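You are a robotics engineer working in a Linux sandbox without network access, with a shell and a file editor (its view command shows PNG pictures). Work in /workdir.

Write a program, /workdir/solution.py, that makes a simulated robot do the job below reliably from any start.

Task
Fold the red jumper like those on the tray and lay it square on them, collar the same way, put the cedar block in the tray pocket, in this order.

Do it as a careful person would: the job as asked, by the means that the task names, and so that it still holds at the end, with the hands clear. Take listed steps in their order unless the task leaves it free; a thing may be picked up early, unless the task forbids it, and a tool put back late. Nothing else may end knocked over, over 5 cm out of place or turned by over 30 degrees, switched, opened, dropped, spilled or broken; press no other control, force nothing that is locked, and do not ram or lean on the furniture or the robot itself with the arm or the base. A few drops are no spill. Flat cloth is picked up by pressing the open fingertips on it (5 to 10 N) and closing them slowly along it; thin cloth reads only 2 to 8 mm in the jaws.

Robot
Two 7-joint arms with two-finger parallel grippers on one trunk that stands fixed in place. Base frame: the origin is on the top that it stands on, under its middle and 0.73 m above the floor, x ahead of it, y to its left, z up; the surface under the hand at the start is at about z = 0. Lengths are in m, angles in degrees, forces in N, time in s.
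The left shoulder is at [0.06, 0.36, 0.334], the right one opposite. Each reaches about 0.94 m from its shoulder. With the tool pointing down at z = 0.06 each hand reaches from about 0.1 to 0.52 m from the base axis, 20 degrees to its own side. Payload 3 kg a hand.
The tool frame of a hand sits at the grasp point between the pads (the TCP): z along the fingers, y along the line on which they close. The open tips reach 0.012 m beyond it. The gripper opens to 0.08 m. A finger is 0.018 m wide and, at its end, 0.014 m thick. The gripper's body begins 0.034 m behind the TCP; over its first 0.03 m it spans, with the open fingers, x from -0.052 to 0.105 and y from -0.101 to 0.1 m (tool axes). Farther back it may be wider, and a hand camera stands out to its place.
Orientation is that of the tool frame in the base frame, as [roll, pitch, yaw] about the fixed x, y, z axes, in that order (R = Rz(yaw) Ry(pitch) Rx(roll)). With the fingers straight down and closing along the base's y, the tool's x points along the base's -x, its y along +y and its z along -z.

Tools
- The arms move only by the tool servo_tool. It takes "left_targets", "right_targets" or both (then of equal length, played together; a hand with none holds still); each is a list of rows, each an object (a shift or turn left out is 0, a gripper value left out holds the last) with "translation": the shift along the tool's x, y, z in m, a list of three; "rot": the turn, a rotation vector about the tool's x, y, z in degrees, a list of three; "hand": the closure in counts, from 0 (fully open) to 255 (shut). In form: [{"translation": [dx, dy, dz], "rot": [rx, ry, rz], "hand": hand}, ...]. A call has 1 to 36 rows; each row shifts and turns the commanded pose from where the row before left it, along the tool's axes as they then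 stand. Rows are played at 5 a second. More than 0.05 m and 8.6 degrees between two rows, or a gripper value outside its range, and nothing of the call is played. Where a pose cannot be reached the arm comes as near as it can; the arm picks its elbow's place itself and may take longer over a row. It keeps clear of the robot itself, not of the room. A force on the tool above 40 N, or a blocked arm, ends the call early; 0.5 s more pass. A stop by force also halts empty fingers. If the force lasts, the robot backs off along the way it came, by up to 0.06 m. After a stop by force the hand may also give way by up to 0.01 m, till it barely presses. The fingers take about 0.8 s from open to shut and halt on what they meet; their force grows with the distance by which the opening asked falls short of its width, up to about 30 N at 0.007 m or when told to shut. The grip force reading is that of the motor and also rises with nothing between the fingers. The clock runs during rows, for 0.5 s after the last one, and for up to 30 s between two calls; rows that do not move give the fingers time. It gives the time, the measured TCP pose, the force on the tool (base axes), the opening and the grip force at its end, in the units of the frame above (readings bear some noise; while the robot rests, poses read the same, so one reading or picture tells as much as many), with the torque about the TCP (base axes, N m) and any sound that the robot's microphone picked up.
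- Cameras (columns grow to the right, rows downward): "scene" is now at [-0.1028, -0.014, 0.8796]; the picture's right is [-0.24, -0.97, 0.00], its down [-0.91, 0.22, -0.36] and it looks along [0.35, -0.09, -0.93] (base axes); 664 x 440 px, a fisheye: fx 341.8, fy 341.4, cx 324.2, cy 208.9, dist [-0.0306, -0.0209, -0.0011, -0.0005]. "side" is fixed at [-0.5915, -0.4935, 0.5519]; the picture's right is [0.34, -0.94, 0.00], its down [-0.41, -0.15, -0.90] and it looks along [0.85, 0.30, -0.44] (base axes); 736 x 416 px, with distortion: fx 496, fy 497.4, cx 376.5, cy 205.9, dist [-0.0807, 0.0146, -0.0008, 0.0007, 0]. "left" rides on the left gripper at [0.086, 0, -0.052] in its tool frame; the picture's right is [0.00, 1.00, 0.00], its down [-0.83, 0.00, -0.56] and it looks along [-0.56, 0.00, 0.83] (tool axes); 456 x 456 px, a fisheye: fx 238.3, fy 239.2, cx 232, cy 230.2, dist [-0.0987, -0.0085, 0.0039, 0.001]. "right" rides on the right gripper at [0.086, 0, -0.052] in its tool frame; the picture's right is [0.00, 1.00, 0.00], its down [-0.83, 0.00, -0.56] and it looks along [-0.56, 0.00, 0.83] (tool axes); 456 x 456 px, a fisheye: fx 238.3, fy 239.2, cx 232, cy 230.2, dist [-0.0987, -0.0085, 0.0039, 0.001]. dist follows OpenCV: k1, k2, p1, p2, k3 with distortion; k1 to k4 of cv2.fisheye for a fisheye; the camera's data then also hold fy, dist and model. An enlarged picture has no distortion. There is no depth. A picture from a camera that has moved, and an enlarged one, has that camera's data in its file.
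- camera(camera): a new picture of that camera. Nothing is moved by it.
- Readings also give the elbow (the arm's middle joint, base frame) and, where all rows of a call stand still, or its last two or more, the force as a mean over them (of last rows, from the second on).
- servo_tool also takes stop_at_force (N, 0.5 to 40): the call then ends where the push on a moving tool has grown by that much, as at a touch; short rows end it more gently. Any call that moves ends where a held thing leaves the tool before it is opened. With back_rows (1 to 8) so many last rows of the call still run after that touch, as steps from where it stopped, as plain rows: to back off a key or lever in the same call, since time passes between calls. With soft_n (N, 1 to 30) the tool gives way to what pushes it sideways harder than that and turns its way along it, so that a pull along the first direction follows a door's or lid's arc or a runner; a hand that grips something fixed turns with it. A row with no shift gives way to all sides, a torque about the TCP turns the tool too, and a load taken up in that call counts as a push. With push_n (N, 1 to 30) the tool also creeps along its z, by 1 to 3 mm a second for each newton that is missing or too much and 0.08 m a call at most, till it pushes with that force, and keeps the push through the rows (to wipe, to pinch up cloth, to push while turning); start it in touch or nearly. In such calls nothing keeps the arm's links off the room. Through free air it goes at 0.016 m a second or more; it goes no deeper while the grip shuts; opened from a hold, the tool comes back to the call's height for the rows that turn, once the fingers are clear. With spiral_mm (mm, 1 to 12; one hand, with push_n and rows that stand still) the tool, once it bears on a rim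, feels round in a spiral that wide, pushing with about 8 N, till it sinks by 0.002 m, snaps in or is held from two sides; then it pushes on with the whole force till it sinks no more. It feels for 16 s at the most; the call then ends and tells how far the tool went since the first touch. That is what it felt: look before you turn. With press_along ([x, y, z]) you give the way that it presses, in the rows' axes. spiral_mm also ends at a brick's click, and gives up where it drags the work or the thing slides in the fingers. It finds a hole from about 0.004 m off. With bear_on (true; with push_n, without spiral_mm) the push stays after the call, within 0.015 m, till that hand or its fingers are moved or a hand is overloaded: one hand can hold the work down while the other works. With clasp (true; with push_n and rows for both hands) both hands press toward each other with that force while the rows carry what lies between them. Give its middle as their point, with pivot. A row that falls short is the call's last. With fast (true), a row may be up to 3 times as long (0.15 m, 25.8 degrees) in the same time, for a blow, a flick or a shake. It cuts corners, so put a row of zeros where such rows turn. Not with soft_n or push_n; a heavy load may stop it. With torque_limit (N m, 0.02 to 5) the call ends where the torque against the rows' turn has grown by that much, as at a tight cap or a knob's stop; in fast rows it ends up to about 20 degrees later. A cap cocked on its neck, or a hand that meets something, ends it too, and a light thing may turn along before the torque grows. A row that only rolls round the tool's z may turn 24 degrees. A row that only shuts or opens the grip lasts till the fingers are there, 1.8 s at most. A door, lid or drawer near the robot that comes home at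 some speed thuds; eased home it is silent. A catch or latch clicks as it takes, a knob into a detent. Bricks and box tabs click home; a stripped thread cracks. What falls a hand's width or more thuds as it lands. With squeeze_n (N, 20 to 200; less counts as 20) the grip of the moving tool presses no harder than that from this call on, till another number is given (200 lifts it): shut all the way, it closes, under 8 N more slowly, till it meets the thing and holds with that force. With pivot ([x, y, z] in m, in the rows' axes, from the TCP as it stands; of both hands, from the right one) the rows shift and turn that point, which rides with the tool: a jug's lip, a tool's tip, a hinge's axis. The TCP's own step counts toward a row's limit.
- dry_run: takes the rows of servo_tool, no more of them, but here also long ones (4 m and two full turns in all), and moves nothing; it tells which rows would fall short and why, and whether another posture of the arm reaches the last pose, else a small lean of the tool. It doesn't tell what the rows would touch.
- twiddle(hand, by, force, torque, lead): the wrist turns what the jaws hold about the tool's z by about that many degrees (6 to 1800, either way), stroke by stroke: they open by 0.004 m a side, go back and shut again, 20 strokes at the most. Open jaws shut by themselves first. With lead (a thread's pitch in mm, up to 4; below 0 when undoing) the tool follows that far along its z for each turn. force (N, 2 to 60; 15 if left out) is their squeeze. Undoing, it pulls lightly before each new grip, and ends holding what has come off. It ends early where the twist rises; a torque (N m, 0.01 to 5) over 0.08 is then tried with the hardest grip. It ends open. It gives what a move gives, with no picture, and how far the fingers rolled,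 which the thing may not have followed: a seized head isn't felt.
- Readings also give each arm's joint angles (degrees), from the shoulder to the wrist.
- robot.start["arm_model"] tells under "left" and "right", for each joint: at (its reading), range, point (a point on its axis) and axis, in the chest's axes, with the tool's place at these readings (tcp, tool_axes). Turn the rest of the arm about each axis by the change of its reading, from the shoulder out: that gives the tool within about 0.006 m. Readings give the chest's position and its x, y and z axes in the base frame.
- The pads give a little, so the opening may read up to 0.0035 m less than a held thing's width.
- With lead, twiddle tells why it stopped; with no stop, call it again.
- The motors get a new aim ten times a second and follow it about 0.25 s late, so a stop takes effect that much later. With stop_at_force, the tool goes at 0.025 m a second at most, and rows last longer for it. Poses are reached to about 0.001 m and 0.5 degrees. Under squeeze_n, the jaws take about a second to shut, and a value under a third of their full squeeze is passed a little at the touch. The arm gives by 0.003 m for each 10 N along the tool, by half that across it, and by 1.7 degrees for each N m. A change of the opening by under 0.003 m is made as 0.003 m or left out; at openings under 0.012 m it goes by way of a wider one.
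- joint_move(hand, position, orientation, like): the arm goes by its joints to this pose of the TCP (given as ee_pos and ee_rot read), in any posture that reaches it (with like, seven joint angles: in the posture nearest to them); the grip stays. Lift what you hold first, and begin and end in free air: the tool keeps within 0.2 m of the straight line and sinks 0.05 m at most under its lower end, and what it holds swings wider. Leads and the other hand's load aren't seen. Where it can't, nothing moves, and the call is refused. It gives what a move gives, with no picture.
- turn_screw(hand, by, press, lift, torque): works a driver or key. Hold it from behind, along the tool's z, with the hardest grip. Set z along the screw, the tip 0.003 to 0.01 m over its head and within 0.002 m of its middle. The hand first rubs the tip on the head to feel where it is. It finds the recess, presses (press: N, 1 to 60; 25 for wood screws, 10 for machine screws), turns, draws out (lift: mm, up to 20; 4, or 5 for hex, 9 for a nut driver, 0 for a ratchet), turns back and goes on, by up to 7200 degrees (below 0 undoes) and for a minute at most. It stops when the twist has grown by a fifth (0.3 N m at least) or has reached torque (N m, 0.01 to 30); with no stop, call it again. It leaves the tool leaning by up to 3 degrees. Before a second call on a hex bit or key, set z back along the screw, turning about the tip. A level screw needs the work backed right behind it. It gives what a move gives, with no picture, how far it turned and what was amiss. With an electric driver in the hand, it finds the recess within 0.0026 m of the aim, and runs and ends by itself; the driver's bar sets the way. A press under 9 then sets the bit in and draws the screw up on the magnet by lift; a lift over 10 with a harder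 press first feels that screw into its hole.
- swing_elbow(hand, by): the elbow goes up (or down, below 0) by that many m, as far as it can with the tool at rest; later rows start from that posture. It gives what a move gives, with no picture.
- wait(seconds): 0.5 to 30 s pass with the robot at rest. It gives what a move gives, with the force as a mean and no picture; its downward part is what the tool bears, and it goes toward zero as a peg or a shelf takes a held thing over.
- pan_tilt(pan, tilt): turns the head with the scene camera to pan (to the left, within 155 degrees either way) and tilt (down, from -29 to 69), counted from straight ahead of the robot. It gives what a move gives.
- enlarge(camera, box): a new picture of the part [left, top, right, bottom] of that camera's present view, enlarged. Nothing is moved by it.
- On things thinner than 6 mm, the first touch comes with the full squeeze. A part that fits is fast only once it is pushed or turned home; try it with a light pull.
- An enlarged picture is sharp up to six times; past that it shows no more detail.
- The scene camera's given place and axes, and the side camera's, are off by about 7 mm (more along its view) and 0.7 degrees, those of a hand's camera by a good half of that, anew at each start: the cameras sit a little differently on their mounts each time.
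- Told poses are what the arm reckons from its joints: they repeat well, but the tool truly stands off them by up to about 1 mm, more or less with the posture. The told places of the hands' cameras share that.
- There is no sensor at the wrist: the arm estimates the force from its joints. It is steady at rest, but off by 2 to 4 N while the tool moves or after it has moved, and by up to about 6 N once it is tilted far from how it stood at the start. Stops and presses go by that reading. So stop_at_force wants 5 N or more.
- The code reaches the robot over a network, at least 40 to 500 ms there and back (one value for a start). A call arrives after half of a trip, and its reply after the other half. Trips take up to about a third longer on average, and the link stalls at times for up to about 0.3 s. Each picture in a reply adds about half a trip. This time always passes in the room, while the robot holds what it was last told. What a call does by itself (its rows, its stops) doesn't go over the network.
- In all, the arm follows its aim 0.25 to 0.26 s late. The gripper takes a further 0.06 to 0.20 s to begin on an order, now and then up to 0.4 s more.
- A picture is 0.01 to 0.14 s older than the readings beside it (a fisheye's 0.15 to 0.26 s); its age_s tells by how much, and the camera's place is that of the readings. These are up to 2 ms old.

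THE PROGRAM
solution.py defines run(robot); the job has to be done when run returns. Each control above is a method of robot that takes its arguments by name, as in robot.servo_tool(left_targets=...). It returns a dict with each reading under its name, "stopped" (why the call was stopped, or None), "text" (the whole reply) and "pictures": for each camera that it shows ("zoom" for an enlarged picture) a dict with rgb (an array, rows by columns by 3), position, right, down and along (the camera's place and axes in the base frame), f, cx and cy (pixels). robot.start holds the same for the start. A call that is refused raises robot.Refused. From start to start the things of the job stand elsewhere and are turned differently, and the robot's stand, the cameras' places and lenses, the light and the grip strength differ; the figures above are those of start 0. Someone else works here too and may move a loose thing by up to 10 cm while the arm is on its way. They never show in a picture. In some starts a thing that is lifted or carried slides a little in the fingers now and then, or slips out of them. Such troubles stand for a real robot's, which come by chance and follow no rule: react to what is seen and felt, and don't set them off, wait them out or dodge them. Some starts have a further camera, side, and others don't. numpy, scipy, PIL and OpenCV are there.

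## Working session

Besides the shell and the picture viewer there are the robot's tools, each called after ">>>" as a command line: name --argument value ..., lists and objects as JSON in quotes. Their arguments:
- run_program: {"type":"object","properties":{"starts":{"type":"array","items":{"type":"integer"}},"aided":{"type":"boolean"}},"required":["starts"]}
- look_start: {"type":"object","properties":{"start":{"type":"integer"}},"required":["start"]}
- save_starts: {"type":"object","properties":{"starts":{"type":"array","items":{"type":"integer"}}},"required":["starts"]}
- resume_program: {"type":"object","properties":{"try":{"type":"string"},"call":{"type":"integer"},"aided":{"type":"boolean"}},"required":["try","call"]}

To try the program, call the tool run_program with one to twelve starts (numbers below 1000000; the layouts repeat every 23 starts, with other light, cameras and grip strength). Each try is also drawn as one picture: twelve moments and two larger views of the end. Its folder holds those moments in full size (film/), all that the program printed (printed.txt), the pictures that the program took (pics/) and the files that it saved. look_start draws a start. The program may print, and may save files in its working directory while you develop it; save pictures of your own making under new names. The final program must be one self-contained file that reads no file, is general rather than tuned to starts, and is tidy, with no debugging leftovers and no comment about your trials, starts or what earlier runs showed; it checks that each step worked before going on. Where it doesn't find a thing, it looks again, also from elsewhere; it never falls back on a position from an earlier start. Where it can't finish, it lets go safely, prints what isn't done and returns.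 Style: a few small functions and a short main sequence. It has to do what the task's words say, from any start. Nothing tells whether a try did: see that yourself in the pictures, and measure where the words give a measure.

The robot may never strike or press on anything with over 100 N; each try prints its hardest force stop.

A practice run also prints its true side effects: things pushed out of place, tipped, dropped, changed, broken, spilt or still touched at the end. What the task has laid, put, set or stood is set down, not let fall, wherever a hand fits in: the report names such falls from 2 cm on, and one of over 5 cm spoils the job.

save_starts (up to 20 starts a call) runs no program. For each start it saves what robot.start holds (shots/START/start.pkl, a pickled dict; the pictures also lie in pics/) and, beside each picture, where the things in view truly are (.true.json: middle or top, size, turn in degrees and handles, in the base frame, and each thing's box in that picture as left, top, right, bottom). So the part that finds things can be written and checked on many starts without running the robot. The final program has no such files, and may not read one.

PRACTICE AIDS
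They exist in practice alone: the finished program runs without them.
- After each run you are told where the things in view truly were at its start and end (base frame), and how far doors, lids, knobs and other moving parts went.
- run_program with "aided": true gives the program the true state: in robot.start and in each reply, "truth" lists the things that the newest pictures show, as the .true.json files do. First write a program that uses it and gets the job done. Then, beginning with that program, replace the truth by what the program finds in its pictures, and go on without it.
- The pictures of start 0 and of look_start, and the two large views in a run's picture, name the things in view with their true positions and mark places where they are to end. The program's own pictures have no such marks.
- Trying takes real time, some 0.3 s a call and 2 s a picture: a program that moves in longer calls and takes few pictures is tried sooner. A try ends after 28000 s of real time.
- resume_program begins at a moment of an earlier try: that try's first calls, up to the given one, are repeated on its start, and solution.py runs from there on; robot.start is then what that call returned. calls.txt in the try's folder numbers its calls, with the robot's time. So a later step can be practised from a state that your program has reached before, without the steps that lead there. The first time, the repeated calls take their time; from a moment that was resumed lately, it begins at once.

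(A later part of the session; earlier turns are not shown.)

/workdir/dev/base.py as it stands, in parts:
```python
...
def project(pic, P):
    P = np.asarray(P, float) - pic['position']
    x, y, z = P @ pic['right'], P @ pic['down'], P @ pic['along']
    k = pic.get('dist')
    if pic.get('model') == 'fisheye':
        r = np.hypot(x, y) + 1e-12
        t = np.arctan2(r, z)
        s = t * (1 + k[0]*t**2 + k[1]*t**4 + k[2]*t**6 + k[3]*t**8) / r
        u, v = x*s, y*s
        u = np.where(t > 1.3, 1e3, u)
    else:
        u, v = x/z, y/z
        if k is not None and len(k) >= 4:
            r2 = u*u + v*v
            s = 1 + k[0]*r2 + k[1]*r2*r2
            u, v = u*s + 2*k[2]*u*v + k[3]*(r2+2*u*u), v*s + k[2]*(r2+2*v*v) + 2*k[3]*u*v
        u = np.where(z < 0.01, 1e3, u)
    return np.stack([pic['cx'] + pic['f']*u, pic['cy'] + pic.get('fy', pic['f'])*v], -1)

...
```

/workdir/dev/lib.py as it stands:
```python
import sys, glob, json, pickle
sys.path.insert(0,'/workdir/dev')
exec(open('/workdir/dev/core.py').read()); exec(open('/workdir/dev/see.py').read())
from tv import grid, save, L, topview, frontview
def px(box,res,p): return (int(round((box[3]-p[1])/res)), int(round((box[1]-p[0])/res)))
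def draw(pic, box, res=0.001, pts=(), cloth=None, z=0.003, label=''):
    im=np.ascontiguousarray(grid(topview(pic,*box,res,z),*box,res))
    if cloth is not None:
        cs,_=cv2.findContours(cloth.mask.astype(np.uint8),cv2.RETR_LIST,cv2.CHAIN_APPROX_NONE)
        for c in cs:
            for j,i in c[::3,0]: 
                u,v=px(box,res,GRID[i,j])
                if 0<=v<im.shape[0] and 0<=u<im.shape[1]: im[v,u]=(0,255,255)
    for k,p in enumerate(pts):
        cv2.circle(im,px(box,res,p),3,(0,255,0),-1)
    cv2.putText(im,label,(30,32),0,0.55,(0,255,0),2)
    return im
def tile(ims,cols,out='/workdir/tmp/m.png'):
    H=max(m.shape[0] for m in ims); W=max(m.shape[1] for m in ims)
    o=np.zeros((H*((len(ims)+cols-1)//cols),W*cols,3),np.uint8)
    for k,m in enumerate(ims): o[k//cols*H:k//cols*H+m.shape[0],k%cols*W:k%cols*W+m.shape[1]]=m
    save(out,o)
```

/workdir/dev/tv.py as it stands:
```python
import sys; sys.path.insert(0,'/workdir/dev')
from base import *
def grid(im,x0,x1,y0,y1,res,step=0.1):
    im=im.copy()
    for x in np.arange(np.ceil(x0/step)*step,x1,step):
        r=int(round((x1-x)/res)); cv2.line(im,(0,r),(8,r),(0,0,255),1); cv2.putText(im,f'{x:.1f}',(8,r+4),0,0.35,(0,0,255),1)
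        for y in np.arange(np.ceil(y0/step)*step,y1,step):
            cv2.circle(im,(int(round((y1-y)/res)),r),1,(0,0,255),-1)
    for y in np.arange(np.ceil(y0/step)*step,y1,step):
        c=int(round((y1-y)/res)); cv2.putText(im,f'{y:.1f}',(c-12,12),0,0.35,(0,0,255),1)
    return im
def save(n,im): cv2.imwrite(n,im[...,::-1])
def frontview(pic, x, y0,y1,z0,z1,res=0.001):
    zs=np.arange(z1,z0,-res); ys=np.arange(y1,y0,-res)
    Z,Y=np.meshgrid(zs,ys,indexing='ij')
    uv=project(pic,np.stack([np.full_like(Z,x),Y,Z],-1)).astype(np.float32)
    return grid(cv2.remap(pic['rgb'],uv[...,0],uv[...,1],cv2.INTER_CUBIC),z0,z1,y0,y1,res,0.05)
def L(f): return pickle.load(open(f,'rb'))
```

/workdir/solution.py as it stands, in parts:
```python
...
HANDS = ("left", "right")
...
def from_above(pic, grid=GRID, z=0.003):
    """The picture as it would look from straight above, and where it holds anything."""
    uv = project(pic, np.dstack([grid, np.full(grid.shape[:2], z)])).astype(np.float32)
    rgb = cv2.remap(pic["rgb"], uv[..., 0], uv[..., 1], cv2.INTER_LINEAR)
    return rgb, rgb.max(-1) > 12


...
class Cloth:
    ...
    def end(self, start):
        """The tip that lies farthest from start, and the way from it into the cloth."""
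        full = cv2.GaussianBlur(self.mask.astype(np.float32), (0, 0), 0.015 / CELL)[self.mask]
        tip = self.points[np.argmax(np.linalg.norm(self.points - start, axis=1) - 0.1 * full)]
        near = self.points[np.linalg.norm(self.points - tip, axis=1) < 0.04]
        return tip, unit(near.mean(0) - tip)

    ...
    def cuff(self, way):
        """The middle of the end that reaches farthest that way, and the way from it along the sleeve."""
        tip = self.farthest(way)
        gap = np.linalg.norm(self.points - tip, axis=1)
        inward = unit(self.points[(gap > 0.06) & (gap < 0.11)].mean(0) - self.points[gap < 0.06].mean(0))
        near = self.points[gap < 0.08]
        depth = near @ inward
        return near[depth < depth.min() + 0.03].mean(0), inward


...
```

```bash
cd /workdir; cat > tmp/t1.py <<'EOF'
exec(open('/workdir/dev/lib.py').read())
for s in range(23):
    st=L(f'shots/{s}/start.pkl')
    t={x['name']:x for x in json.load(open(glob.glob(f'shots/{s}/pics/*scene*.true.json')[0]))['things']}
    seen=[]
    for cam in ('scene','left','right','side'):
        f=glob.glob(f'shots/{s}/pics/*{cam}*.true.json')
        if f:
            for x in json.load(open(f[0]))['things']:
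                if 'box' in x and x['name'] in('red jumper','cedar block'): seen.append(cam+':'+x['name'][:3])
    print(s, st['left_ee_pos'], st['right_ee_pos'], st['head pan, tilt'], t['red jumper']['centre'], seen)
EOF
python3 tmp/t1.py
```

```text
0 [0.5489, -0.109, 0.3087] [0.3808, -0.553, 0.2681] [-13.7, 68.8] [0.144, -0.689, 0.023] ['scene:ced', 'right:red', 'side:red', 'side:ced']
1 [0.5571, -0.0637, 0.3396] [0.4393, -0.5245, 0.2892] [-26.1, 68.8] [0.163, -0.692, 0.023] ['scene:ced', 'right:red', 'side:red', 'side:ced']
2 [0.4719, 0.5056, 0.3643] [0.5458, 0.1041, 0.3381] [17.7, 54.6] [0.268, 0.689, 0.023] ['scene:red', 'scene:ced', 'left:red', 'left:ced', 'right:red', 'right:ced', 'side:red', 'side:ced']
3 [0.35, 0.5135, 0.3191] [0.5368, 0.0392, 0.301] [17.8, 62.5] [0.287, 0.67, 0.023] ['scene:red', 'scene:ced', 'left:red', 'left:ced', 'right:ced', 'side:red', 'side:ced']
4 [0.5564, -0.0621, 0.3359] [0.3855, -0.5498, 0.2856] [-27.0, 56.8] [0.197, -0.608, 0.023] ['scene:red', 'scene:ced', 'right:red', 'side:red', 'side:ced']
5 [0.4847, -0.0334, 0.3143] [0.4511, -0.5259, 0.364] [-33.0, 46.5] [0.126, -0.657, 0.023] ['scene:ced', 'right:red', 'side:red', 'side:ced']
6 [0.4529, 0.4959, 0.3427] [0.5189, 0.054, 0.2648] [23.7, 68.8] [0.278, 0.681, 0.023] ['scene:red', 'scene:ced', 'left:red', 'left:ced', 'right:ced', 'side:red', 'side:ced']
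7 [0.5772, -0.0685, 0.2796] [0.4065, -0.4591, 0.3367] [-48.4, 65.4] [0.14, -0.67, 0.023] ['scene:ced', 'right:red', 'side:red', 'side:ced']
8 [0.4261, 0.537, 0.2985] [0.6066, 0.0265, 0.2586] [48.5, 68.8] [0.258, 0.582, 0.023] ['scene:red', 'scene:ced', 'left:red', 'left:ced', 'right:ced', 'side:red', 'side:ced']
9 [0.4844, -0.0287, 0.2929] [0.4521, -0.4967, 0.3052] [-37.0, 51.1] [0.181, -0.647, 0.023] ['scene:ced', 'right:red', 'side:red', 'side:ced']
10 [0.5529, -0.0698, 0.3255] [0.4388, -0.4762, 0.3254] [-7.2, 68.8] [0.112, -0.597, 0.023] ['scene:ced', 'right:red', 'side:red', 'side:ced']
11 [0.5556, -0.0632, 0.3485] [0.4003, -0.43, 0.2586] [-44.9, 68.8] [0.148, -0.609, 0.023] ['scene:ced', 'right:red', 'side:red', 'side:ced']
12 [0.4649, 0.4842, 0.3298] [0.5582, 0.0443, 0.27] [28.3, 68.8] [0.232, 0.577, 0.023] ['scene:red', 'scene:ced', 'left:red', 'left:ced', 'right:ced', 'side:red', 'side:ced']
13 [0.5316, -0.0894, 0.2662] [0.4031, -0.45, 0.2901] [-57.1, 68.8] [0.056, -0.617, 0.023] ['scene:red', 'scene:ced', 'right:red', 'side:red', 'side:ced']
14 [0.5524, -0.103, 0.3551] [0.3878, -0.5273, 0.2868] [-23.8, 68.8] [0.149, -0.587, 0.023] ['scene:ced', 'right:red', 'side:red', 'side:ced']
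15 [0.4083, 0.4608, 0.3642] [0.5339, 0.0189, 0.3469] [33.8, 62.7] [0.232, 0.616, 0.023] ['scene:red', 'scene:ced', 'left:red', 'left:ced', 'right:ced', 'side:red', 'side:ced']
16 [0.5638, -0.0257, 0.3593] [0.3176, -0.4649, 0.3483] [-55.7, 68.8] [0.064, -0.64, 0.023] ['scene:ced', 'right:red', 'right:ced', 'side:red', 'side:ced']
17 [0.4047, 0.5249, 0.3275] [0.4843, 0.0324, 0.3497] [47.9, 68.8] [0.273, 0.594, 0.023] ['scene:red', 'scene:ced', 'left:red', 'left:ced', 'right:red', 'right:ced', 'side:red', 'side:ced']
18 [0.5759, -0.109, 0.3182] [0.4198, -0.458, 0.3639] [-22.8, 65.6] [0.098, -0.665, 0.023] ['scene:ced', 'right:red', 'side:red', 'side:ced']
19 [0.3411, 0.3951, 0.3049] [0.5265, 0.0876, 0.3204] [35.0, 68.8] [0.216, 0.577, 0.023] ['scene:red', 'scene:ced', 'left:red', 'left:ced', 'right:red', 'right:ced', 'side:red', 'side:ced']
20 [0.5521, -0.0957, 0.2881] [0.3828, -0.5256, 0.2718] [-43.0, 68.8] [0.176, -0.58, 0.023] ['scene:ced', 'right:red', 'side:red', 'side:ced']
21 [0.5508, -0.102, 0.3224] [0.3601, -0.4787, 0.2769] [-26.5, 55.4] [0.085, -0.594, 0.023] ['scene:ced', 'right:red', 'side:red', 'side:ced']
22 [0.5296, -0.0004, 0.3117] [0.367, -0.4593, 0.3319] [-38.6, 68.8] [0.143, -0.652, 0.023] ['scene:ced', 'right:red', 'right:ced', 'side:red', 'side:ced']
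```

```bash
cd /workdir; cp dev/core.py dev/core_v2.py; cp dev/see.py dev/see_v2.py
cat > dev/core.py <<'EOF'
import time, pickle, os  #dbg
import numpy as np
import cv2
from scipy import ndimage
from scipy.spatial.transform import Rotation as Rot

NEAR, FAR = HANDS = ("near", "far")
SIDE = {NEAR: 1, FAR: -1}
DOWN = np.diag([-1.0, 1.0, -1.0])
UP = np.array([0, 0, 1.0, 0, 0, 0])
CAMERA_AT = np.array([0.086, 0.0, -0.052])
WRIST_BACK, WRIST_ASIDE = 0.207, 0.088
FOLDED, STRETCHED = 0.255, 0.69


class Trouble(Exception):
    """A step didn't come out as it should."""


def unit(v):
    return np.asarray(v, float) / (np.linalg.norm(v, axis=-1, keepdims=True) + 1e-12)


def heading(v):
    return np.degrees(np.arctan2(v[1], v[0]))


def toward(angle):
    return np.array([np.cos(np.radians(angle)), np.sin(np.radians(angle))])


def across(v):
    return np.array([-v[1], v[0]])


def wrap(angle):
    return (angle + 180) % 360 - 180


def counts(width):
    return int(round(255 * (1 - width / 0.08)))


def pose(xy, z, yaw, lean=(0, 0)):
    """x, y, z, the yaw that the hand's camera faces, and the lean of the tips in x and y."""
    return np.array([xy[0], xy[1], z, yaw, lean[0], lean[1]], float)


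def rotation(p):
    lean = Rot.from_rotvec([p[5], -p[4], 0], degrees=True)
    return (lean * Rot.from_euler("z", p[3], degrees=True)).as_matrix() @ DOWN


def view(xy, height, yaw, lean=20):
    """The pose that puts a hand's camera over this place, with the fingers out of its way."""
    p = pose(xy, height, yaw, -lean * toward(yaw))
    p[:3] -= rotation(p) @ CAMERA_AT
    return p


def project(pic, points):
    p = np.asarray(points, float) - pic["position"]
    x, y, z = p @ pic["right"], p @ pic["down"], p @ pic["along"]
    r = np.hypot(x, y) + 1e-12
    angle = np.arctan2(r, z)
    if pic.get("model") == "fisheye":
        spread = angle * np.polyval(np.r_[pic["dist"][3::-1], 1], angle ** 2)
    else:
        spread = np.tan(np.minimum(angle, 1.3))
    spread = np.where(angle < 1.3, spread, 100) / r
    return np.stack([pic["cx"] + pic["f"] * x * spread, pic["cy"] + pic.get("fy", pic["f"]) * y * spread], -1)


class Arms:
    """Both arms, in the base frame mirrored so that the near arm and the jumper are at positive y."""

    def __init__(self, robot, side):
        self.robot, self.now, self.side = robot, robot.start, side
        self.n = 0  #dbg
        self.mirror = np.array([1.0, side, 1.0])
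        self.name = dict(zip(HANDS[::side], ("left", "right")))
        feet = {h: robot.start["arm_model"][self.name[h]]["point"][0] for h in HANDS}
        self.shoulder = {h: (np.array([*feet[h][:2], 0]) + robot.start["chest position"]) * self.mirror for h in HANDS}
        self.aim = {h: pose((0, 0), 0, 0) for h in HANDS}
        self.aim = {h: self.measured(h) for h in HANDS}

    def call(self, name, **arguments):
        t = time.time()  #dbg
        self.n += 1  #dbg
        try:
            reply = getattr(self.robot, name)(**arguments)
        except self.robot.Refused as refusal:
            self.log(f"[{self.n}] {name} REFUSED {refusal}")  #dbg
            raise Trouble(str(refusal))
        if "left_ee_pos" in reply:
            self.now = reply
        extra = [l for l in reply['text'].split('\n') if l.split(':')[0] not in self.robot.start and not any(k in l for k in ('joints allow', 'mean force', 'so far', 'stopped in'))] if name not in ('camera', 'enlarge') else ''  #dbg
        if name not in ('camera', 'enlarge'): self.log(f"[{self.n}] {name} real {time.time()-t:.0f} sim {reply.get('time')} {str(reply.get('stopped') or '')[:110]} {str(extra or '')[:220]}")  #dbg
        return reply

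    def log(self, *a):  #dbg
        with open('log.txt', 'a') as f: print(*[np.round(x, 3) if isinstance(x, (float, np.ndarray, np.floating)) else x for x in a], file=f)  #dbg

    def show(self, h):  #dbg
        r, n = self.now, self.name[h]  #dbg
        self.log('   ', h, self.at(h), self.aim[h][3:].round(), 'F', r[n+'_force'], 'w', str(r[n+'_gripper_width']), 'q', np.round(r[n+'_joint angles']).astype(int).tolist())  #dbg

    def truth(self, name='red jumper'):  #dbg
        for x in self.now.get('truth') or []:  #dbg
            if x['name'] == name: return {k: np.array(v) * self.mirror if k in ('centre', 'top', 'own_corners', 'neck', 'corners') else v * self.side if k == 'yaw' else v for k, v in x.items()}  #dbg

    def tr(self):  #dbg
        t = self.truth()  #dbg
        if t: self.log('    T', *[np.round(t[k], 3).tolist() for k in ('own_corners', 'neck', 'lies_open', 'top_z')])  #dbg

    def snap(self, camera, tag=None, box=None):
        camera = self.name.get(camera, camera)
        if box is None:
            pic = self.call("camera", camera=camera)["pictures"][camera]
        else:
            pic = self.call("enlarge", camera=camera, box=[int(v) for v in box])["pictures"]["zoom"]
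        pic = {**pic, **{k: np.array(pic[k]) * self.mirror for k in ("position", "right", "down", "along")}}
        pic['truth'] = self.truth()  #dbg
        pickle.dump(pic, open(f'{self.n:03d}_{tag}.pkl', 'wb'))  #dbg
        return pic

    def at(self, hand):
        return self.mirror * self.now[self.name[hand] + "_ee_pos"]

    def mirrored(self, axes):
        return axes * np.outer(self.mirror, self.mirror)

    def axes(self, hand):
        return self.mirrored(Rot.from_euler("xyz", self.now[self.name[hand] + "_ee_rot"], degrees=True).as_matrix())

    def width(self, hand):
        return self.now[self.name[hand] + "_gripper_width"]

    def measured(self, hand):
        axes = self.axes(hand)
        lean = np.degrees(np.arccos(np.clip(-axes[2, 2], -1, 1))) * unit(axes[:2, 2])
        upright = rotation(pose((0, 0), 0, 0, lean)).T @ axes
        yaw = self.aim[hand][3] + wrap(heading(upright[:, 1]) - 90 - self.aim[hand][3])
        return pose(self.at(hand), self.at(hand)[2], yaw, lean)

    def outward(self, hand, xy):
        return unit(np.asarray(xy)[:2] - self.shoulder[hand][:2])

    def yaw_for(self, hand, xy, yaw, liked):
        """That yaw or its opposite: the one nearer to the liked one that the wrist can take at that place."""
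        middle = heading(self.outward(hand, xy)) - 45 * SIDE[hand]
        middle = np.clip(liked, middle - 65, middle + 65)
        return middle + (yaw - middle + 90) % 180 - 90

    def strain(self, hand, p, leans):
        """For each lean, by how much the arm is folded or stretched too far at this place."""
        size = np.radians(np.linalg.norm(leans, axis=1, keepdims=True))
        tips = np.hstack([np.sin(size) * unit(leans), -np.cos(size)])
        back = np.r_[-self.outward(hand, p), 0]
        wrist = p[:3] - WRIST_BACK * tips + WRIST_ASIDE * unit(back - (tips @ back)[:, None] * tips)
        span = np.linalg.norm(wrist - self.shoulder[hand], axis=1)
        return np.maximum(np.maximum(FOLDED - span, span - STRETCHED), 0)

    def eased(self, hand, p, way=None, limits=(-45, 65)):
        """The pose, leant along way just enough to be in easy reach."""
        more = np.arange(*limits, 0.5)
        leans = p[4:] + more[:, None] * (self.outward(hand, p) if way is None else way)
        return np.r_[p[:4], leans[np.argmin(np.abs(more) + 1e4 * self.strain(hand, p, leans))]]

    def stance(self, hand, xy, z, yaw):
        """A pose with level fingertips and a yaw as near to this one as the arm's reach allows."""
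        radial = (heading(self.outward(hand, xy)) - yaw + 90) % 180 - 90
        for turn in np.linspace(0, radial, 10):
            p = self.eased(hand, pose(xy, z, yaw + turn), toward(yaw + turn), (-35, 15))
            if self.strain(hand, p, p[None, 4:])[0] < 0.002:
                return p
        raise Trouble(f"the {self.name[hand]} hand can't reach {np.round(xy * self.mirror[:2], 2)}")

    def go(self, hand, p):
        """Take a hand through free air to a pose, with its elbow up."""
        p = self.eased(hand, p)
        swing, sense = heading(self.outward(hand, p)), -SIDE[hand] * self.side
        reach = np.linalg.norm(p[:2] - self.shoulder[hand][:2])
        like = [sense * swing * self.side, 90 * (reach - 0.2 - p[2]), 0, 120, 0, 55, sense * (swing - p[3]) * self.side]
        self.aim[hand] = p
        reply = self.call("joint_move", hand=self.name[hand], position=(p[:3] * self.mirror).tolist(), like=[float(v) for v in like],
                          orientation=Rot.from_matrix(self.mirrored(rotation(p))).as_euler("xyz", degrees=True).tolist())
        self.show(hand)  #dbg
        self.check(reply, [hand])

    def check(self, reply, hands):
        if reply["stopped"] or any(np.linalg.norm(self.at(h) - self.aim[h][:3]) > 0.015 for h in hands):
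            self.aim.update({h: self.measured(h) for h in hands})
            raise Trouble(reply["stopped"] or "a hand fell short")

    def path(self, ways, speed):
        """Way points of each hand, turned into poses a fifth of a second apart."""
        start, steps = {h: self.measured(h) for h in ways}, {h: [] for h in ways}
        for ends in zip(*[zip([start[h]] + w[:-1], w) for h, w in ways.items()]):
            legs = np.array([[self.eased(h, p) for p in np.linspace(a, b, 25)] for h, (a, b) in zip(ways, ends)])
            gaps = np.diff(legs, axis=1)
            cost = np.maximum(np.linalg.norm(gaps[..., :3], axis=2) * 5 / speed, np.linalg.norm(gaps[..., 3:], axis=2) / 7.5)
            clock = np.r_[0, np.cumsum(cost.max(0) + 1e-6)]
            ticks = np.linspace(0, clock[-1], int(np.ceil(clock[-1])) + 1)[1:]
            for h, leg in zip(ways, legs):
                steps[h] += list(np.array([np.interp(ticks, clock, c) for c in leg.T]).T)
        return {h: [*s[:-1], 0.4 * ([start[h]] + s)[-2] + 0.6 * s[-1], s[-1]] for h, s in steps.items()}

    def rows(self, hand, poses):
        here, axes, rows = self.at(hand), self.axes(hand), []
        for p in poses:
            then = rotation(p)
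            rows.append({"translation": (axes.T @ (p[:3] - here) * self.mirror).tolist(),
                         "rot": Rot.from_matrix(self.mirrored(axes.T @ then)).as_rotvec(degrees=True).tolist()})
            here, axes = p[:3], then
        return rows

    def play(self, rows, **options):
        for first in range(0, max(map(len, rows.values())), 36):
            reply = self.call("servo_tool", **{self.name[h] + "_targets": r[first:first + 36] for h, r in rows.items()}, **options)
            if reply["stopped"]:
                break
        for h in rows: self.show(h)  #dbg
        return reply

    def move(self, ways, speed=0.23, opening=None, rest=0):
        """Take the hands through their way points together."""
        steps = self.path(ways, speed)
        rows = {h: self.rows(h, s + s[-1:] * rest) for h, s in steps.items()}
        for h in ways:
            self.aim[h] = steps[h][-1]
            if opening is not None:
                rows[h][0]["hand"] = counts(opening)
        self.check(self.play(rows), ways)

    def fingers(self, hands, widths, **options):
        return self.play({h: [{"hand": counts(w)} for w in widths] for h in hands}, **options)
EOF
cat > dev/see.py <<'EOF'


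CELL = 0.002
XS, YS = np.arange(-0.2, 0.8, CELL), np.arange(-1.0, 1.0, CELL)
GRID = np.stack(np.meshgrid(XS, YS, indexing="ij"), -1)


def from_above(pic, grid=GRID, z=0.003):
    """The picture as it would look from straight above, and where it holds anything."""
    uv = project(pic, np.dstack([grid, np.full(grid.shape[:2], z)])).astype(np.float32)
    rgb = cv2.remap(pic["rgb"], uv[..., 0], uv[..., 1], cv2.INTER_LINEAR)
    return rgb, rgb.max(-1) > 12


def chroma(rgb):
    logs = np.log(cv2.GaussianBlur(rgb.astype(np.float32), (0, 0), 0.8) + 4)
    return logs[..., 0] - logs[..., 1], logs[..., 1] - logs[..., 2]


def largest(mask):
    n, labels, stats, _ = cv2.connectedComponentsWithStats(mask.astype(np.uint8))
    return labels == 1 + np.argmax(stats[1:, 4]) if n > 1 else mask > 0


class Cloth:
    def __init__(self, pic, z=0.003, beyond=-1.0):
        self.pic = pic
        self.rgb, seen = from_above(pic, z=z)
        a, b = chroma(self.rgb)
        wood = seen & (b > 0.25) & (a > 0.05) & (a < b) & (np.linalg.norm(GRID - pic["position"][:2], axis=-1) < 0.35)
        a, b = a - np.median(a[wood]), b - np.median(b[wood])
        self.wood = seen & (np.abs(a) < 0.13) & (b > -0.17)
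        red = (seen & (a - b > 0.42) & (a > 0.25) & (b < -0.08) & (GRID[..., 1] > beyond)).astype(np.uint8)
        red = cv2.morphologyEx(red, cv2.MORPH_OPEN, np.ones((3, 3), np.uint8))
        self.mask = ndimage.binary_fill_holes(largest(cv2.morphologyEx(red, cv2.MORPH_CLOSE, np.ones((3, 3), np.uint8))))
        self.points = GRID[self.mask]

    def edges(self):
        """How far the table top reaches in x and in y."""
        top = largest(ndimage.binary_opening(self.wood, iterations=3))
        return XS[top.sum(1) > 0.1 / CELL].max(), YS[top.sum(0) > 0.1 / CELL].max()

    def farthest(self, way, among=slice(None)):
        points = self.points[among]
        reach = points @ unit(way)
        return points[reach > reach.max() - 0.002].mean(0)

    def end(self, start):
        """The tip that lies farthest from start, and the way from it into the cloth."""
        full = cv2.GaussianBlur(self.mask.astype(np.float32), (0, 0), 0.015 / CELL)[self.mask]
        tip = self.points[np.argmax(np.linalg.norm(self.points - start, axis=1) - 0.1 * full)]
        near = self.points[np.linalg.norm(self.points - tip, axis=1) < 0.04]
        return tip, unit(near.mean(0) - tip)

    def thickest(self):
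        depth = cv2.distanceTransform(self.mask.astype(np.uint8), cv2.DIST_L2, 5)
        return GRID[depth > 0.9 * depth.max()].mean(0)

    def cuff(self, way):
        """The middle of the end that reaches farthest that way, and the way from it along the sleeve."""
        tip = self.farthest(way)
        gap = np.linalg.norm(self.points - tip, axis=1)
        inward = unit(self.points[(gap > 0.06) & (gap < 0.11)].mean(0) - self.points[gap < 0.06].mean(0))
        near = self.points[gap < 0.08]
        depth = near @ inward
        return near[depth < depth.min() + 0.03].mean(0), inward
EOF
cat > tmp/t1.py <<'EOF'
exec(open('/workdir/dev/lib.py').read())
ims=[]
for f in sorted(glob.glob('/workdir/runs/008_*/002_heap.pkl')):
    p=L(f); s=int(f.split('start')[1].split('/')[0]); sg=1 if s%23 in (2,3,6,8,12,15,17,19) else -1
    for k in ('position','right','down','along'): p[k]=np.array(p[k])*[1,sg,1]
    c=Cloth(p,0.0); e=c.edges(); c2=Cloth(p,0.01); tip,d=c2.end(c2.thickest())
    print(s,np.round(e,3),tip.round(3),heading(d).round())
    ims.append(draw(p,(-0.1,0.75,0.3,1.0),0.002,pts=[e,tip,tip+0.03*d],cloth=c,label=str(s)))
tile(ims,6)
EOF
python3 tmp/t1.py
```

```text
0 [0.492 0.878] [0.218 0.788] -164.0
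2 [0.478 0.872] [0.184 0.774] -11.0
24 [0.498 0.874] [0.27  0.748] 176.0
26 [0.464 0.872] [0.2  0.76] -12.0
30 [0.472 0.872] [0.206 0.766] -166.0
35 [0.482 0.878] [0.114 0.612] 22.0
5 [0.428 0.868] [0.212 0.736] -173.0
50 [0.528 0.868] [0.298 0.682] -178.0
52 [0.47 0.87] [0.198 0.774] -16.0
55 [0.504 0.876] [0.246 0.756] -159.0
61 [0.47  0.872] [0.17  0.722] -25.0
8 [0.418 0.82 ] [0.164 0.66 ] -6.0
```

View /workdir/tmp/m.png

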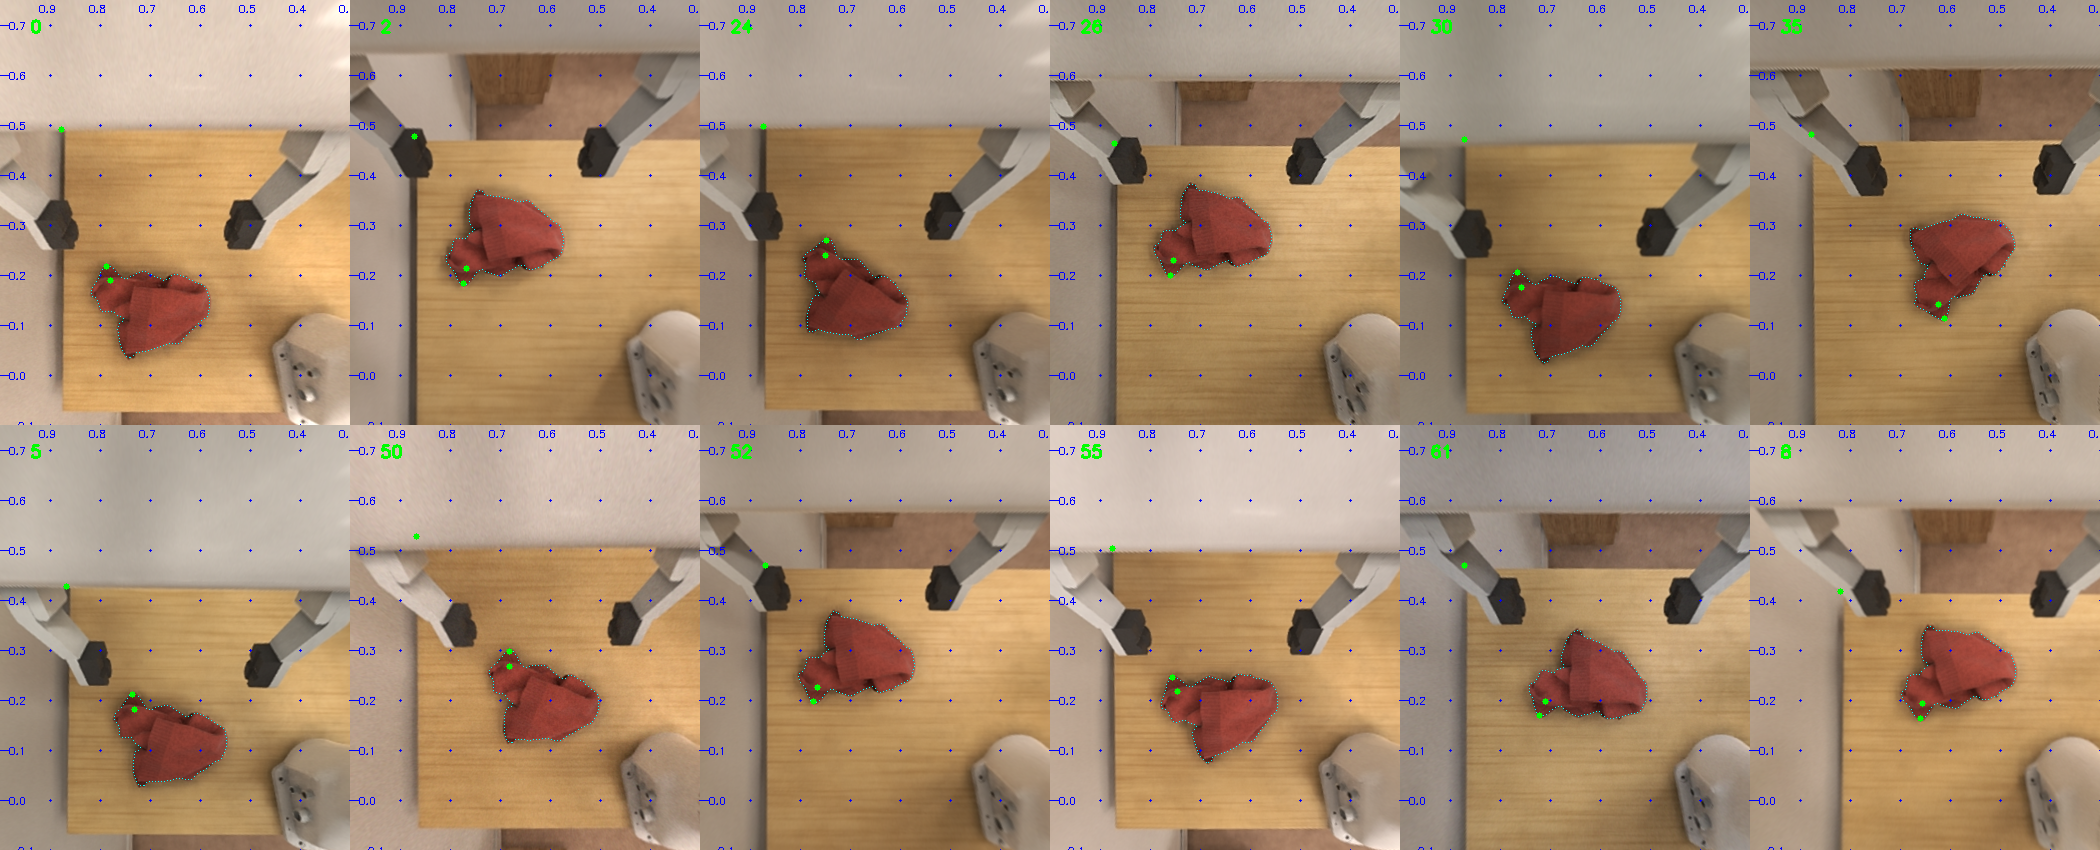

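```bash
cd /workdir; python3 - <<'EOF'
import re
s=open('dev/core.py').read()
s=s.replace("""        swing, sense = heading(self.outward(hand, p)), -SIDE[hand] * self.side
""","""        swing = heading(self.outward(hand, p))
""").replace("""[sense * swing * self.side, 90 * (reach - 0.2 - p[2]), 0, 120, 0, 55, sense * (swing - p[3]) * self.side]""","""[-SIDE[hand] * swing, 90 * (reach - 0.2 - p[2]), 0, 120, 0, 55, SIDE[hand] * (p[3] - swing)]""")
open('dev/core.py','w').write(s)
EOF
cat > dev/e7.py <<'EOF'


DRY = True


def pinch(b, spots, width=0.04):
    for h, p in spots.items():
        b.go(h, p + 0.1 * UP)
    if DRY:
        b.move({h: [p + UP * (0.07 if p[1] > 0.45 else 0.01)] for h, p in spots.items()}, opening=width)
        return b.fingers(list(spots), [0])
    for attempt in range(2):
        b.move({h: [p] for h, p in spots.items()}, opening=width)
        if b.k % 2 == 0:
            rows = [{"translation": [0, 0, 0]}] * 3 + [{"translation": [0.0003 * (-1) ** i, 0, 0], "hand": counts(w)} for i, w in enumerate(np.linspace(width, 0, 7)[1:])]
        else:
            rows = [{"translation": [0, 0, 0]}] * 3 + [{"hand": counts(width / 2)}, {"hand": 255}]
        r = b.play({h: rows for h in spots}, push_n=6)
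        spots = {h: p for h, p in spots.items() if r['stopped'] or not 0.001 < b.width(h) < 0.016}
        if not spots:
            return
        b.log('MISSED', list(spots))
        b.move({h: [p + 0.03 * UP] for h, p in spots.items()}, opening=width)
    raise Trouble('missed')


def let_go(b, hands, width=0.035):
    b.fingers(hands, [width])
    b.move({h: [b.aim[h] + 0.1 * UP] for h in hands})


def look(b, xy, tag, height=0.45, clear=True):
    if clear:
        b.go(FAR, pose((0.35, -0.08), 0.25, 90))
    b.go(NEAR, view(xy, height, 0))
    b.tr()
    return Cloth(b.snap(NEAR, tag), beyond=b.rim)


def low(z):
    return max(z, 0.09) if DRY else z


def setup(robot):
    start = int(os.getcwd().split('start')[-1])
    b = Arms(robot, 1 if start % 23 in (2, 3, 6, 8, 12, 15, 17, 19) else -1)
    b.start, b.k = start, start // 23
    t = b.truth('knitwear tray')
    b.rim = t['centre'][1] + abs(toward(t['yaw'])[1]) * 0.115 + abs(toward(t['yaw'])[0]) * 0.16
    b.blk = b.truth('cedar block')
    return b


def park(b):
    p = b.blk['centre'][:2]
    yaw = b.yaw_for(FAR, p, b.blk['yaw'], 45)
    b.go(FAR, view(p, 0.22, yaw)); b.snap(FAR, 'block')
    b.move({FAR: [pose(p, 0.1, yaw), pose(p, 0.018, yaw)]}, opening=0.06); b.fingers([FAR], [0])
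    b.move({FAR: [b.aim[FAR] + 0.15 * UP]})
    q = b.stance(FAR, np.array([b.edge - 0.06, -0.38]), 0.019, 0)
    b.go(FAR, q + 0.15 * UP); b.move({FAR: [q]})
    let_go(b, [FAR], 0.06)


def spread(b):
    cloth = look(b, (0.25, 0.6), 'heap', clear=False)
    b.edge, b.end = cloth.edges()
    b.log('edges', b.edge, b.end, 'rim', b.rim)
    b.go(FAR, view((0.25, 0.0), 0.42, 90)); b.snap(FAR, 'tray')
    if b.blk['centre'][0] > 0.15:
        park(b)
    b.go(FAR, pose((0.33, -0.2), 0.3, 90))
    cloth = Cloth(cloth.pic, 0.01, b.rim)
    tip, d = cloth.end(cloth.thickest())
    g = tip + 0.012 * d
    pinch(b, {NEAR: b.stance(NEAR, g, 0.017, b.yaw_for(NEAR, g, heading(d), 45))}, 0.05)
    X, Y = min(0.46, b.edge - 0.09), max(0.19, b.rim + 0.07)
    b.move({NEAR: [pose(g + (0.03, -0.03), 0.25, b.aim[NEAR][3]), pose((X, 0.55), 0.68, 90), pose((X, Y - 0.02), 0.77, 90)]}, rest=2); b.tr()
    b.move({NEAR: [pose((X, Y + 0.41), 0.42, 90)]}, speed=0.2); b.tr()
    b.go(FAR, view((X - 0.02, Y - 0.06), 0.3, 90, 5))
    cloth = Cloth(b.snap(FAR, 'trail'), 0.008, b.rim)
    g, d = (np.array([X, Y]), toward(90)) if DRY else cloth.cuff((0, -1))
    b.log('cuff', g, d)
    pinch(b, {FAR: b.stance(FAR, g, 0.017, b.yaw_for(FAR, g, heading(d), 90))}, 0.05)
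    X0, X1, Y = 0.52, min(0.25, b.edge - 0.25), min(b.end - 0.11, 0.73)
    b.move({NEAR: [pose((X, Y - 0.03), 0.42, 90), pose((X0, Y), 0.40, 90)],
            FAR: [pose((X, Y - 0.55), 0.25, 90, (0, 15)), pose((X0, Y - 0.65), 0.40, 90, (0, 25))]}, rest=1); b.tr()
    b.snap('side', 'T')
    b.move({NEAR: [pose((X1 + 0.2, Y), 0.27, 90), pose((X1 + 0.04, Y), 0.11, 90), pose((X1, Y - 0.01), low(0.035), 90)],
            FAR: [pose((X1 + 0.2, Y - 0.65), 0.27, 90, (0, 25)), pose((X1 + 0.04, Y - 0.65), 0.15, 90, (0, 20)), pose((max(X1, 0.2), Y - 0.63), 0.13, 90, (0, 20))]}, speed=0.17)
    let_go(b, [NEAR])
    cloth = look(b, (X1 + 0.1, Y - 0.33), 'Tlay', 0.4, False)
    keep = np.abs(cloth.points[:, 1] - (Y - 0.33)) < 0.2
    cf, cn = (np.array([X1 + 0.19, Y - 0.46]), np.array([X1 + 0.19, Y - 0.2])) if DRY else (cloth.farthest((1, -0.45), keep), cloth.farthest((1, 0.45), keep))
    u = unit(cn - cf); v = across(u)
    b.log('hem', cf, cn, np.linalg.norm(cf - cn))
    g = cf + 0.028 * u + 0.012 * v
    pinch(b, {NEAR: b.stance(NEAR, g, 0.016, heading(-v))})
    b.top = max(0.19, b.rim + 0.04)
    Y, X1 = b.top + 0.36, min(0.2, b.edge - 0.26)
    b.move({NEAR: [pose((0.43, Y - 0.13), 0.22, 45), pose((0.45, Y), 0.52, 90), pose((X0, Y), 0.55, 90)],
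            FAR: [pose((0.36, Y - 0.44), 0.33, 90, (0, 20)), pose((0.45, Y - 0.34), 0.62, 90, (0, 30)), pose((X0, Y - 0.34), 0.65, 90, (0, 30))]}, rest=2); b.tr()
    b.snap('side', 'rough')
    b.move({NEAR: [pose((X0 - 0.04, Y), 0.3, 90), pose((X1 + 0.04, Y + 0.01), 0.09, 90), pose((X1, Y + 0.02), low(0.035), 90)],
            FAR: [pose((X0 - 0.04, Y - 0.34), 0.4, 90, (0, 30)), pose((X1 + 0.02, Y - 0.34), 0.16, 90, (0, 20)), pose((X1, Y - 0.35), 0.05, 90, (0, 15))]}, speed=0.18)
    let_go(b, HANDS)


def outer_side(b, cloth):
    if DRY:
        return np.array([b.X1 + 0.22, b.top + 0.365]), np.array([-1.0, 0]), np.array([0, -1.0]), 0.345
    corner = cloth.farthest((0.6, 1), cloth.points[:, 1] > b.top + 0.28)
    hem = np.array([cloth.farthest((0, 1), np.abs(cloth.points[:, 0] - x) < 0.002) for x in corner[0] - np.arange(0.02, 0.13, 0.01)])
    u = unit([-1, -np.polyfit(hem[:, 0], hem[:, 1], 1)[0]]); v = across(u)
    U, V = (cloth.points - corner) @ u, (cloth.points - corner) @ v
    length = V[np.abs(U - 0.03) < 0.003].max()
    b.log('outer', corner, heading(v), length)
    return corner, u, v, length


def face_up(b):
    t = b.truth()
    c = t['own_corners']
    left = c[2] - c[3]; up = t['neck'] - (c[2] + c[3]) / 2
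    return (left[0] * -1) * b.side > 0


def turn_over(b, cloth):
    corner, u, v, length = outer_side(b, cloth)
    hem, shoulder = corner + 0.03 * u + 0.012 * v, corner + 0.03 * u + (length - 0.02) * v
    yaw = heading(-v)
    pinch(b, {NEAR: b.stance(NEAR, hem, 0.016, yaw), FAR: b.stance(FAR, shoulder, 0.016, yaw)})
    span, X0, X1 = length - 0.032, 0.54, b.X1
    def both(x, z, lean, y=0):
        return {NEAR: pose((x, b.top + 0.353 + y), low(z), 90), FAR: pose((x, b.top + 0.353 + y - span), z, 90, (0, lean))}
    def chain(*w): return {h: [p[h] for p in w] for h in HANDS}
    b.move(chain(both(hem[0], 0.2, 15), both(0.45, 0.46, 25), both(X0, 0.48, 25)), rest=2); b.tr()
    b.snap('side', 'hang')
    b.move(chain(both(X0 - 0.06, 0.28, 25), both(X1 + 0.05, 0.07, 15), both(X1, 0.028, 10)), speed=0.16); b.tr()
    b.snap('scene', 'down')
    let_go(b, HANDS, 0.03)


def flap(b, cloth):
    corner, u, v, length = outer_side(b, cloth)
    U, V = (cloth.points - corner) @ u, (cloth.points - corner) @ v
    out = -0.03 if b.edge - corner[0] > 0.05 else 0.0
    top = 0.31 if DRY else V[np.abs(U - out) < 0.003].max()
    hem, cap = corner + 0.018 * u + 0.014 * v, corner + out * u + (top - 0.025) * v
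    yaw = heading(-v)
    pinch(b, {NEAR: b.stance(NEAR, hem, 0.016, yaw), FAR: b.stance(FAR, cap, 0.017, yaw)}, 0.03)
    a, c = b.aim[NEAR], b.aim[FAR]
    line = 0.05
    def shift(p, by, z, lean): return np.r_[p[:2] + by * u, low(z) if p is a else z, p[3], p[4:] - lean * u]
    da, dc = 2 * (line - 0.018), 2 * (line - 0.01 - out)
    b.move({NEAR: [shift(a, 0.2 * da, 0.045, 5), shift(a, 0.7 * da, 0.05, 20), shift(a, da, 0.035, 25)],
            FAR: [shift(c, 0.2 * dc, 0.065, 5), shift(c, 0.7 * dc, 0.07, 15), shift(c, dc, 0.035, 20)]}, speed=0.1); b.tr()
    b.snap('scene', 'flapdown')
    b.fingers(HANDS, [0.025])
    b.move({h: [b.aim[h] + np.r_[0.03 * u, 0.04, 0, 0, 0], b.aim[h] + np.r_[0.03 * u, 0.1, 0, 0, 0]] for h in HANDS})


def run(robot):
    b = setup(robot)
    try:
        b.call('pan_tilt', pan=b.side * 45, tilt=65)
        spread(b)
        b.X1 = min(0.22, b.edge - 0.25)
        for n in range(1 if b.side < 0 or DRY else 2):
            turn_over(b, look(b, (0.3, b.top + 0.2), 'flat'))
        flap(b, look(b, (0.3, b.top + 0.2), 'flat'))
        look(b, (0.3, b.top + 0.2), 'flap'); b.snap('side', 'end')
    except Trouble as e:
        b.log('TROUBLE', e)
        b.snap('side', 'end'); b.snap('scene', 'end')
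EOF
cat dev/core.py dev/see.py dev/e7.py > solution.py; python3 -c "import solution"
```

```text
(no output)
```

>>> run_program --starts '[0,8,2,5]' --aided true

```text
start 0: the program ran to its end; ended at 11 s after 10 calls; force stops 0; side effects: none; picture: runs/009_start0/film.png
truly, at the start (base frame, m): red jumper middle [0.144, -0.689, 0.023], its own corners (two of the hem, then the upper outer ends) [[0.121, -0.622, 0.003], [0.22, -0.787, 0.003], [0.138, -0.76, 0.035], [0.118, -0.665, 0.001]], the middle of its top edge [0.207, -0.698, 0.004], 19% lying open; cedar block middle [0.006, -0.122, 0.011], turned 39.0 degrees; tray pocket top [0.372, -0.019, 0.006], turned -111.0 degrees; knitwear tray middle [0.259, 0.025, 0.015], turned -111.0 degrees
truly, at the end (base frame, m): red jumper middle [0.144, -0.689, 0.023], its own corners (two of the hem, then the upper outer ends) [[0.121, -0.622, 0.003], [0.22, -0.787, 0.003], [0.138, -0.76, 0.035], [0.118, -0.665, 0.001]], the middle of its top edge [0.207, -0.698, 0.004], 19% lying open; cedar block middle [0.006, -0.122, 0.011], turned 39.0 degrees; tray pocket top [0.372, -0.019, 0.006], turned -111.0 degrees; folded grey jumper middle [0.203, 0.041, 0.044], turned -110.0 degrees; folded cream jumper middle [0.208, 0.046, 0.019], turned -113.0 degrees; knitwear tray middle [0.259, 0.025, 0.015], turned -111.0 degrees

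start 8: the program crashed; ended at 0 s after 0 calls; force stops 0; side effects: none; picture: runs/009_start8/film.png
truly, at the start (base frame, m): red jumper middle [0.258, 0.582, 0.023], its own corners (two of the hem, then the upper outer ends) [[0.291, 0.521, 0.003], [0.166, 0.667, 0.003], [0.252, 0.654, 0.035], [0.287, 0.564, 0.001]], the middle of its top edge [0.194, 0.581, 0.004], 19% lying open; cedar block middle [0.339, 0.055, 0.011], turned 35.0 degrees; tray pocket top [0.112, -0.125, 0.006], turned 88.0 degrees; folded grey jumper middle [0.291, -0.126, 0.044], turned 89.0 degrees; folded cream jumper middle [0.284, -0.133, 0.019], turned 87.0 degrees
truly, at the end (base frame, m): red jumper middle [0.258, 0.582, 0.023], its own corners (two of the hem, then the upper outer ends) [[0.291, 0.521, 0.003], [0.166, 0.667, 0.003], [0.252, 0.654, 0.035], [0.287, 0.564, 0.001]], the middle of its top edge [0.194, 0.581, 0.004], 19% lying open; cedar block middle [0.339, 0.055, 0.011], turned 35.0 degrees; tray pocket top [0.112, -0.125, 0.006], turned 88.0 degrees; folded grey jumper middle [0.291, -0.126, 0.044], turned 89.0 degrees; folded cream jumper middle [0.284, -0.133, 0.019], turned 87.0 degrees
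Traceback (most recent call last):
  File "solution.py", line 467, in run
    b = setup(robot)
  File "solution.py", line 352, in setup
    b.rim = t['centre'][1] + abs(toward(t['yaw'])[1]) * 0.115 + abs(toward(t['yaw'])[0]) * 0.16
            ~^^^^^^^^^^
TypeError: 'NoneType' object is not subscriptable

start 2: the program crashed; ended at 0 s after 0 calls; force stops 0; side effects: none; picture: runs/009_start2/film.png
truly, at the start (base frame, m): red jumper middle [0.268, 0.689, 0.023], its own corners (two of the hem, then the upper outer ends) [[0.296, 0.624, 0.003], [0.183, 0.78, 0.003], [0.268, 0.76, 0.035], [0.296, 0.668, 0.001]], the middle of its top edge [0.204, 0.692, 0.004], 18% lying open; cedar block middle [0.408, 0.178, 0.011], turned -119.0 degrees; tray pocket top [0.141, -0.059, 0.006], turned 96.0 degrees; folded grey jumper middle [0.319, -0.034, 0.044], turned 98.0 degrees; folded cream jumper middle [0.317, -0.048, 0.019], turned 95.0 degrees
truly, at the end (base frame, m): red jumper middle [0.268, 0.689, 0.023], its own corners (two of the hem, then the upper outer ends) [[0.296, 0.624, 0.003], [0.183, 0.78, 0.003], [0.268, 0.76, 0.035], [0.296, 0.668, 0.001]], the middle of its top edge [0.204, 0.692, 0.004], 18% lying open; cedar block middle [0.408, 0.178, 0.011], turned -119.0 degrees; tray pocket top [0.141, -0.059, 0.006], turned 96.0 degrees; folded grey jumper middle [0.319, -0.034, 0.044], turned 98.0 degrees; folded cream jumper middle [0.317, -0.048, 0.019], turned 95.0 degrees
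Traceback (most recent call last):
  File "solution.py", line 467, in run
    b = setup(robot)
  File "solution.py", line 352, in setup
    b.rim = t['centre'][1] + abs(toward(t['yaw'])[1]) * 0.115 + abs(toward(t['yaw'])[0]) * 0.16
            ~^^^^^^^^^^
TypeError: 'NoneType' object is not subscriptable

start 5: the program ran to its end; ended at 21 s after 13 calls; force stops 0; side effects: none; picture: runs/009_start5/film.png
truly, at the start (base frame, m): red jumper middle [0.126, -0.657, 0.023], its own corners (two of the hem, then the upper outer ends) [[0.093, -0.595, 0.003], [0.217, -0.742, 0.003], [0.131, -0.729, 0.035], [0.097, -0.638, 0.001]], the middle of its top edge [0.189, -0.656, 0.004], 19% lying open; cedar block middle [0.004, -0.183, 0.011], turned 82.0 degrees; tray pocket top [0.383, -0.03, 0.006], turned -93.0 degrees; knitwear tray middle [0.262, -0.023, 0.015], turned -93.0 degrees; folded grey jumper middle [0.204, -0.025, 0.044], turned -92.0 degrees; folded cream jumper middle [0.213, -0.017, 0.019], turned -95.0 degrees
truly, at the end (base frame, m): red jumper middle [0.126, -0.657, 0.023], its own corners (two of the hem, then the upper outer ends) [[0.093, -0.595, 0.003], [0.217, -0.742, 0.003], [0.131, -0.729, 0.035], [0.097, -0.638, 0.001]], the middle of its top edge [0.189, -0.656, 0.004], 19% lying open; cedar block middle [0.004, -0.183, 0.011], turned 82.0 degrees; tray pocket top [0.383, -0.03, 0.006], turned -93.0 degrees; folded grey jumper middle [0.204, -0.025, 0.044], turned -92.0 degrees; knitwear tray middle [0.262, -0.023, 0.015], turned -93.0 degrees; folded cream jumper middle [0.213, -0.017, 0.019], turned -95.0 degrees
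```

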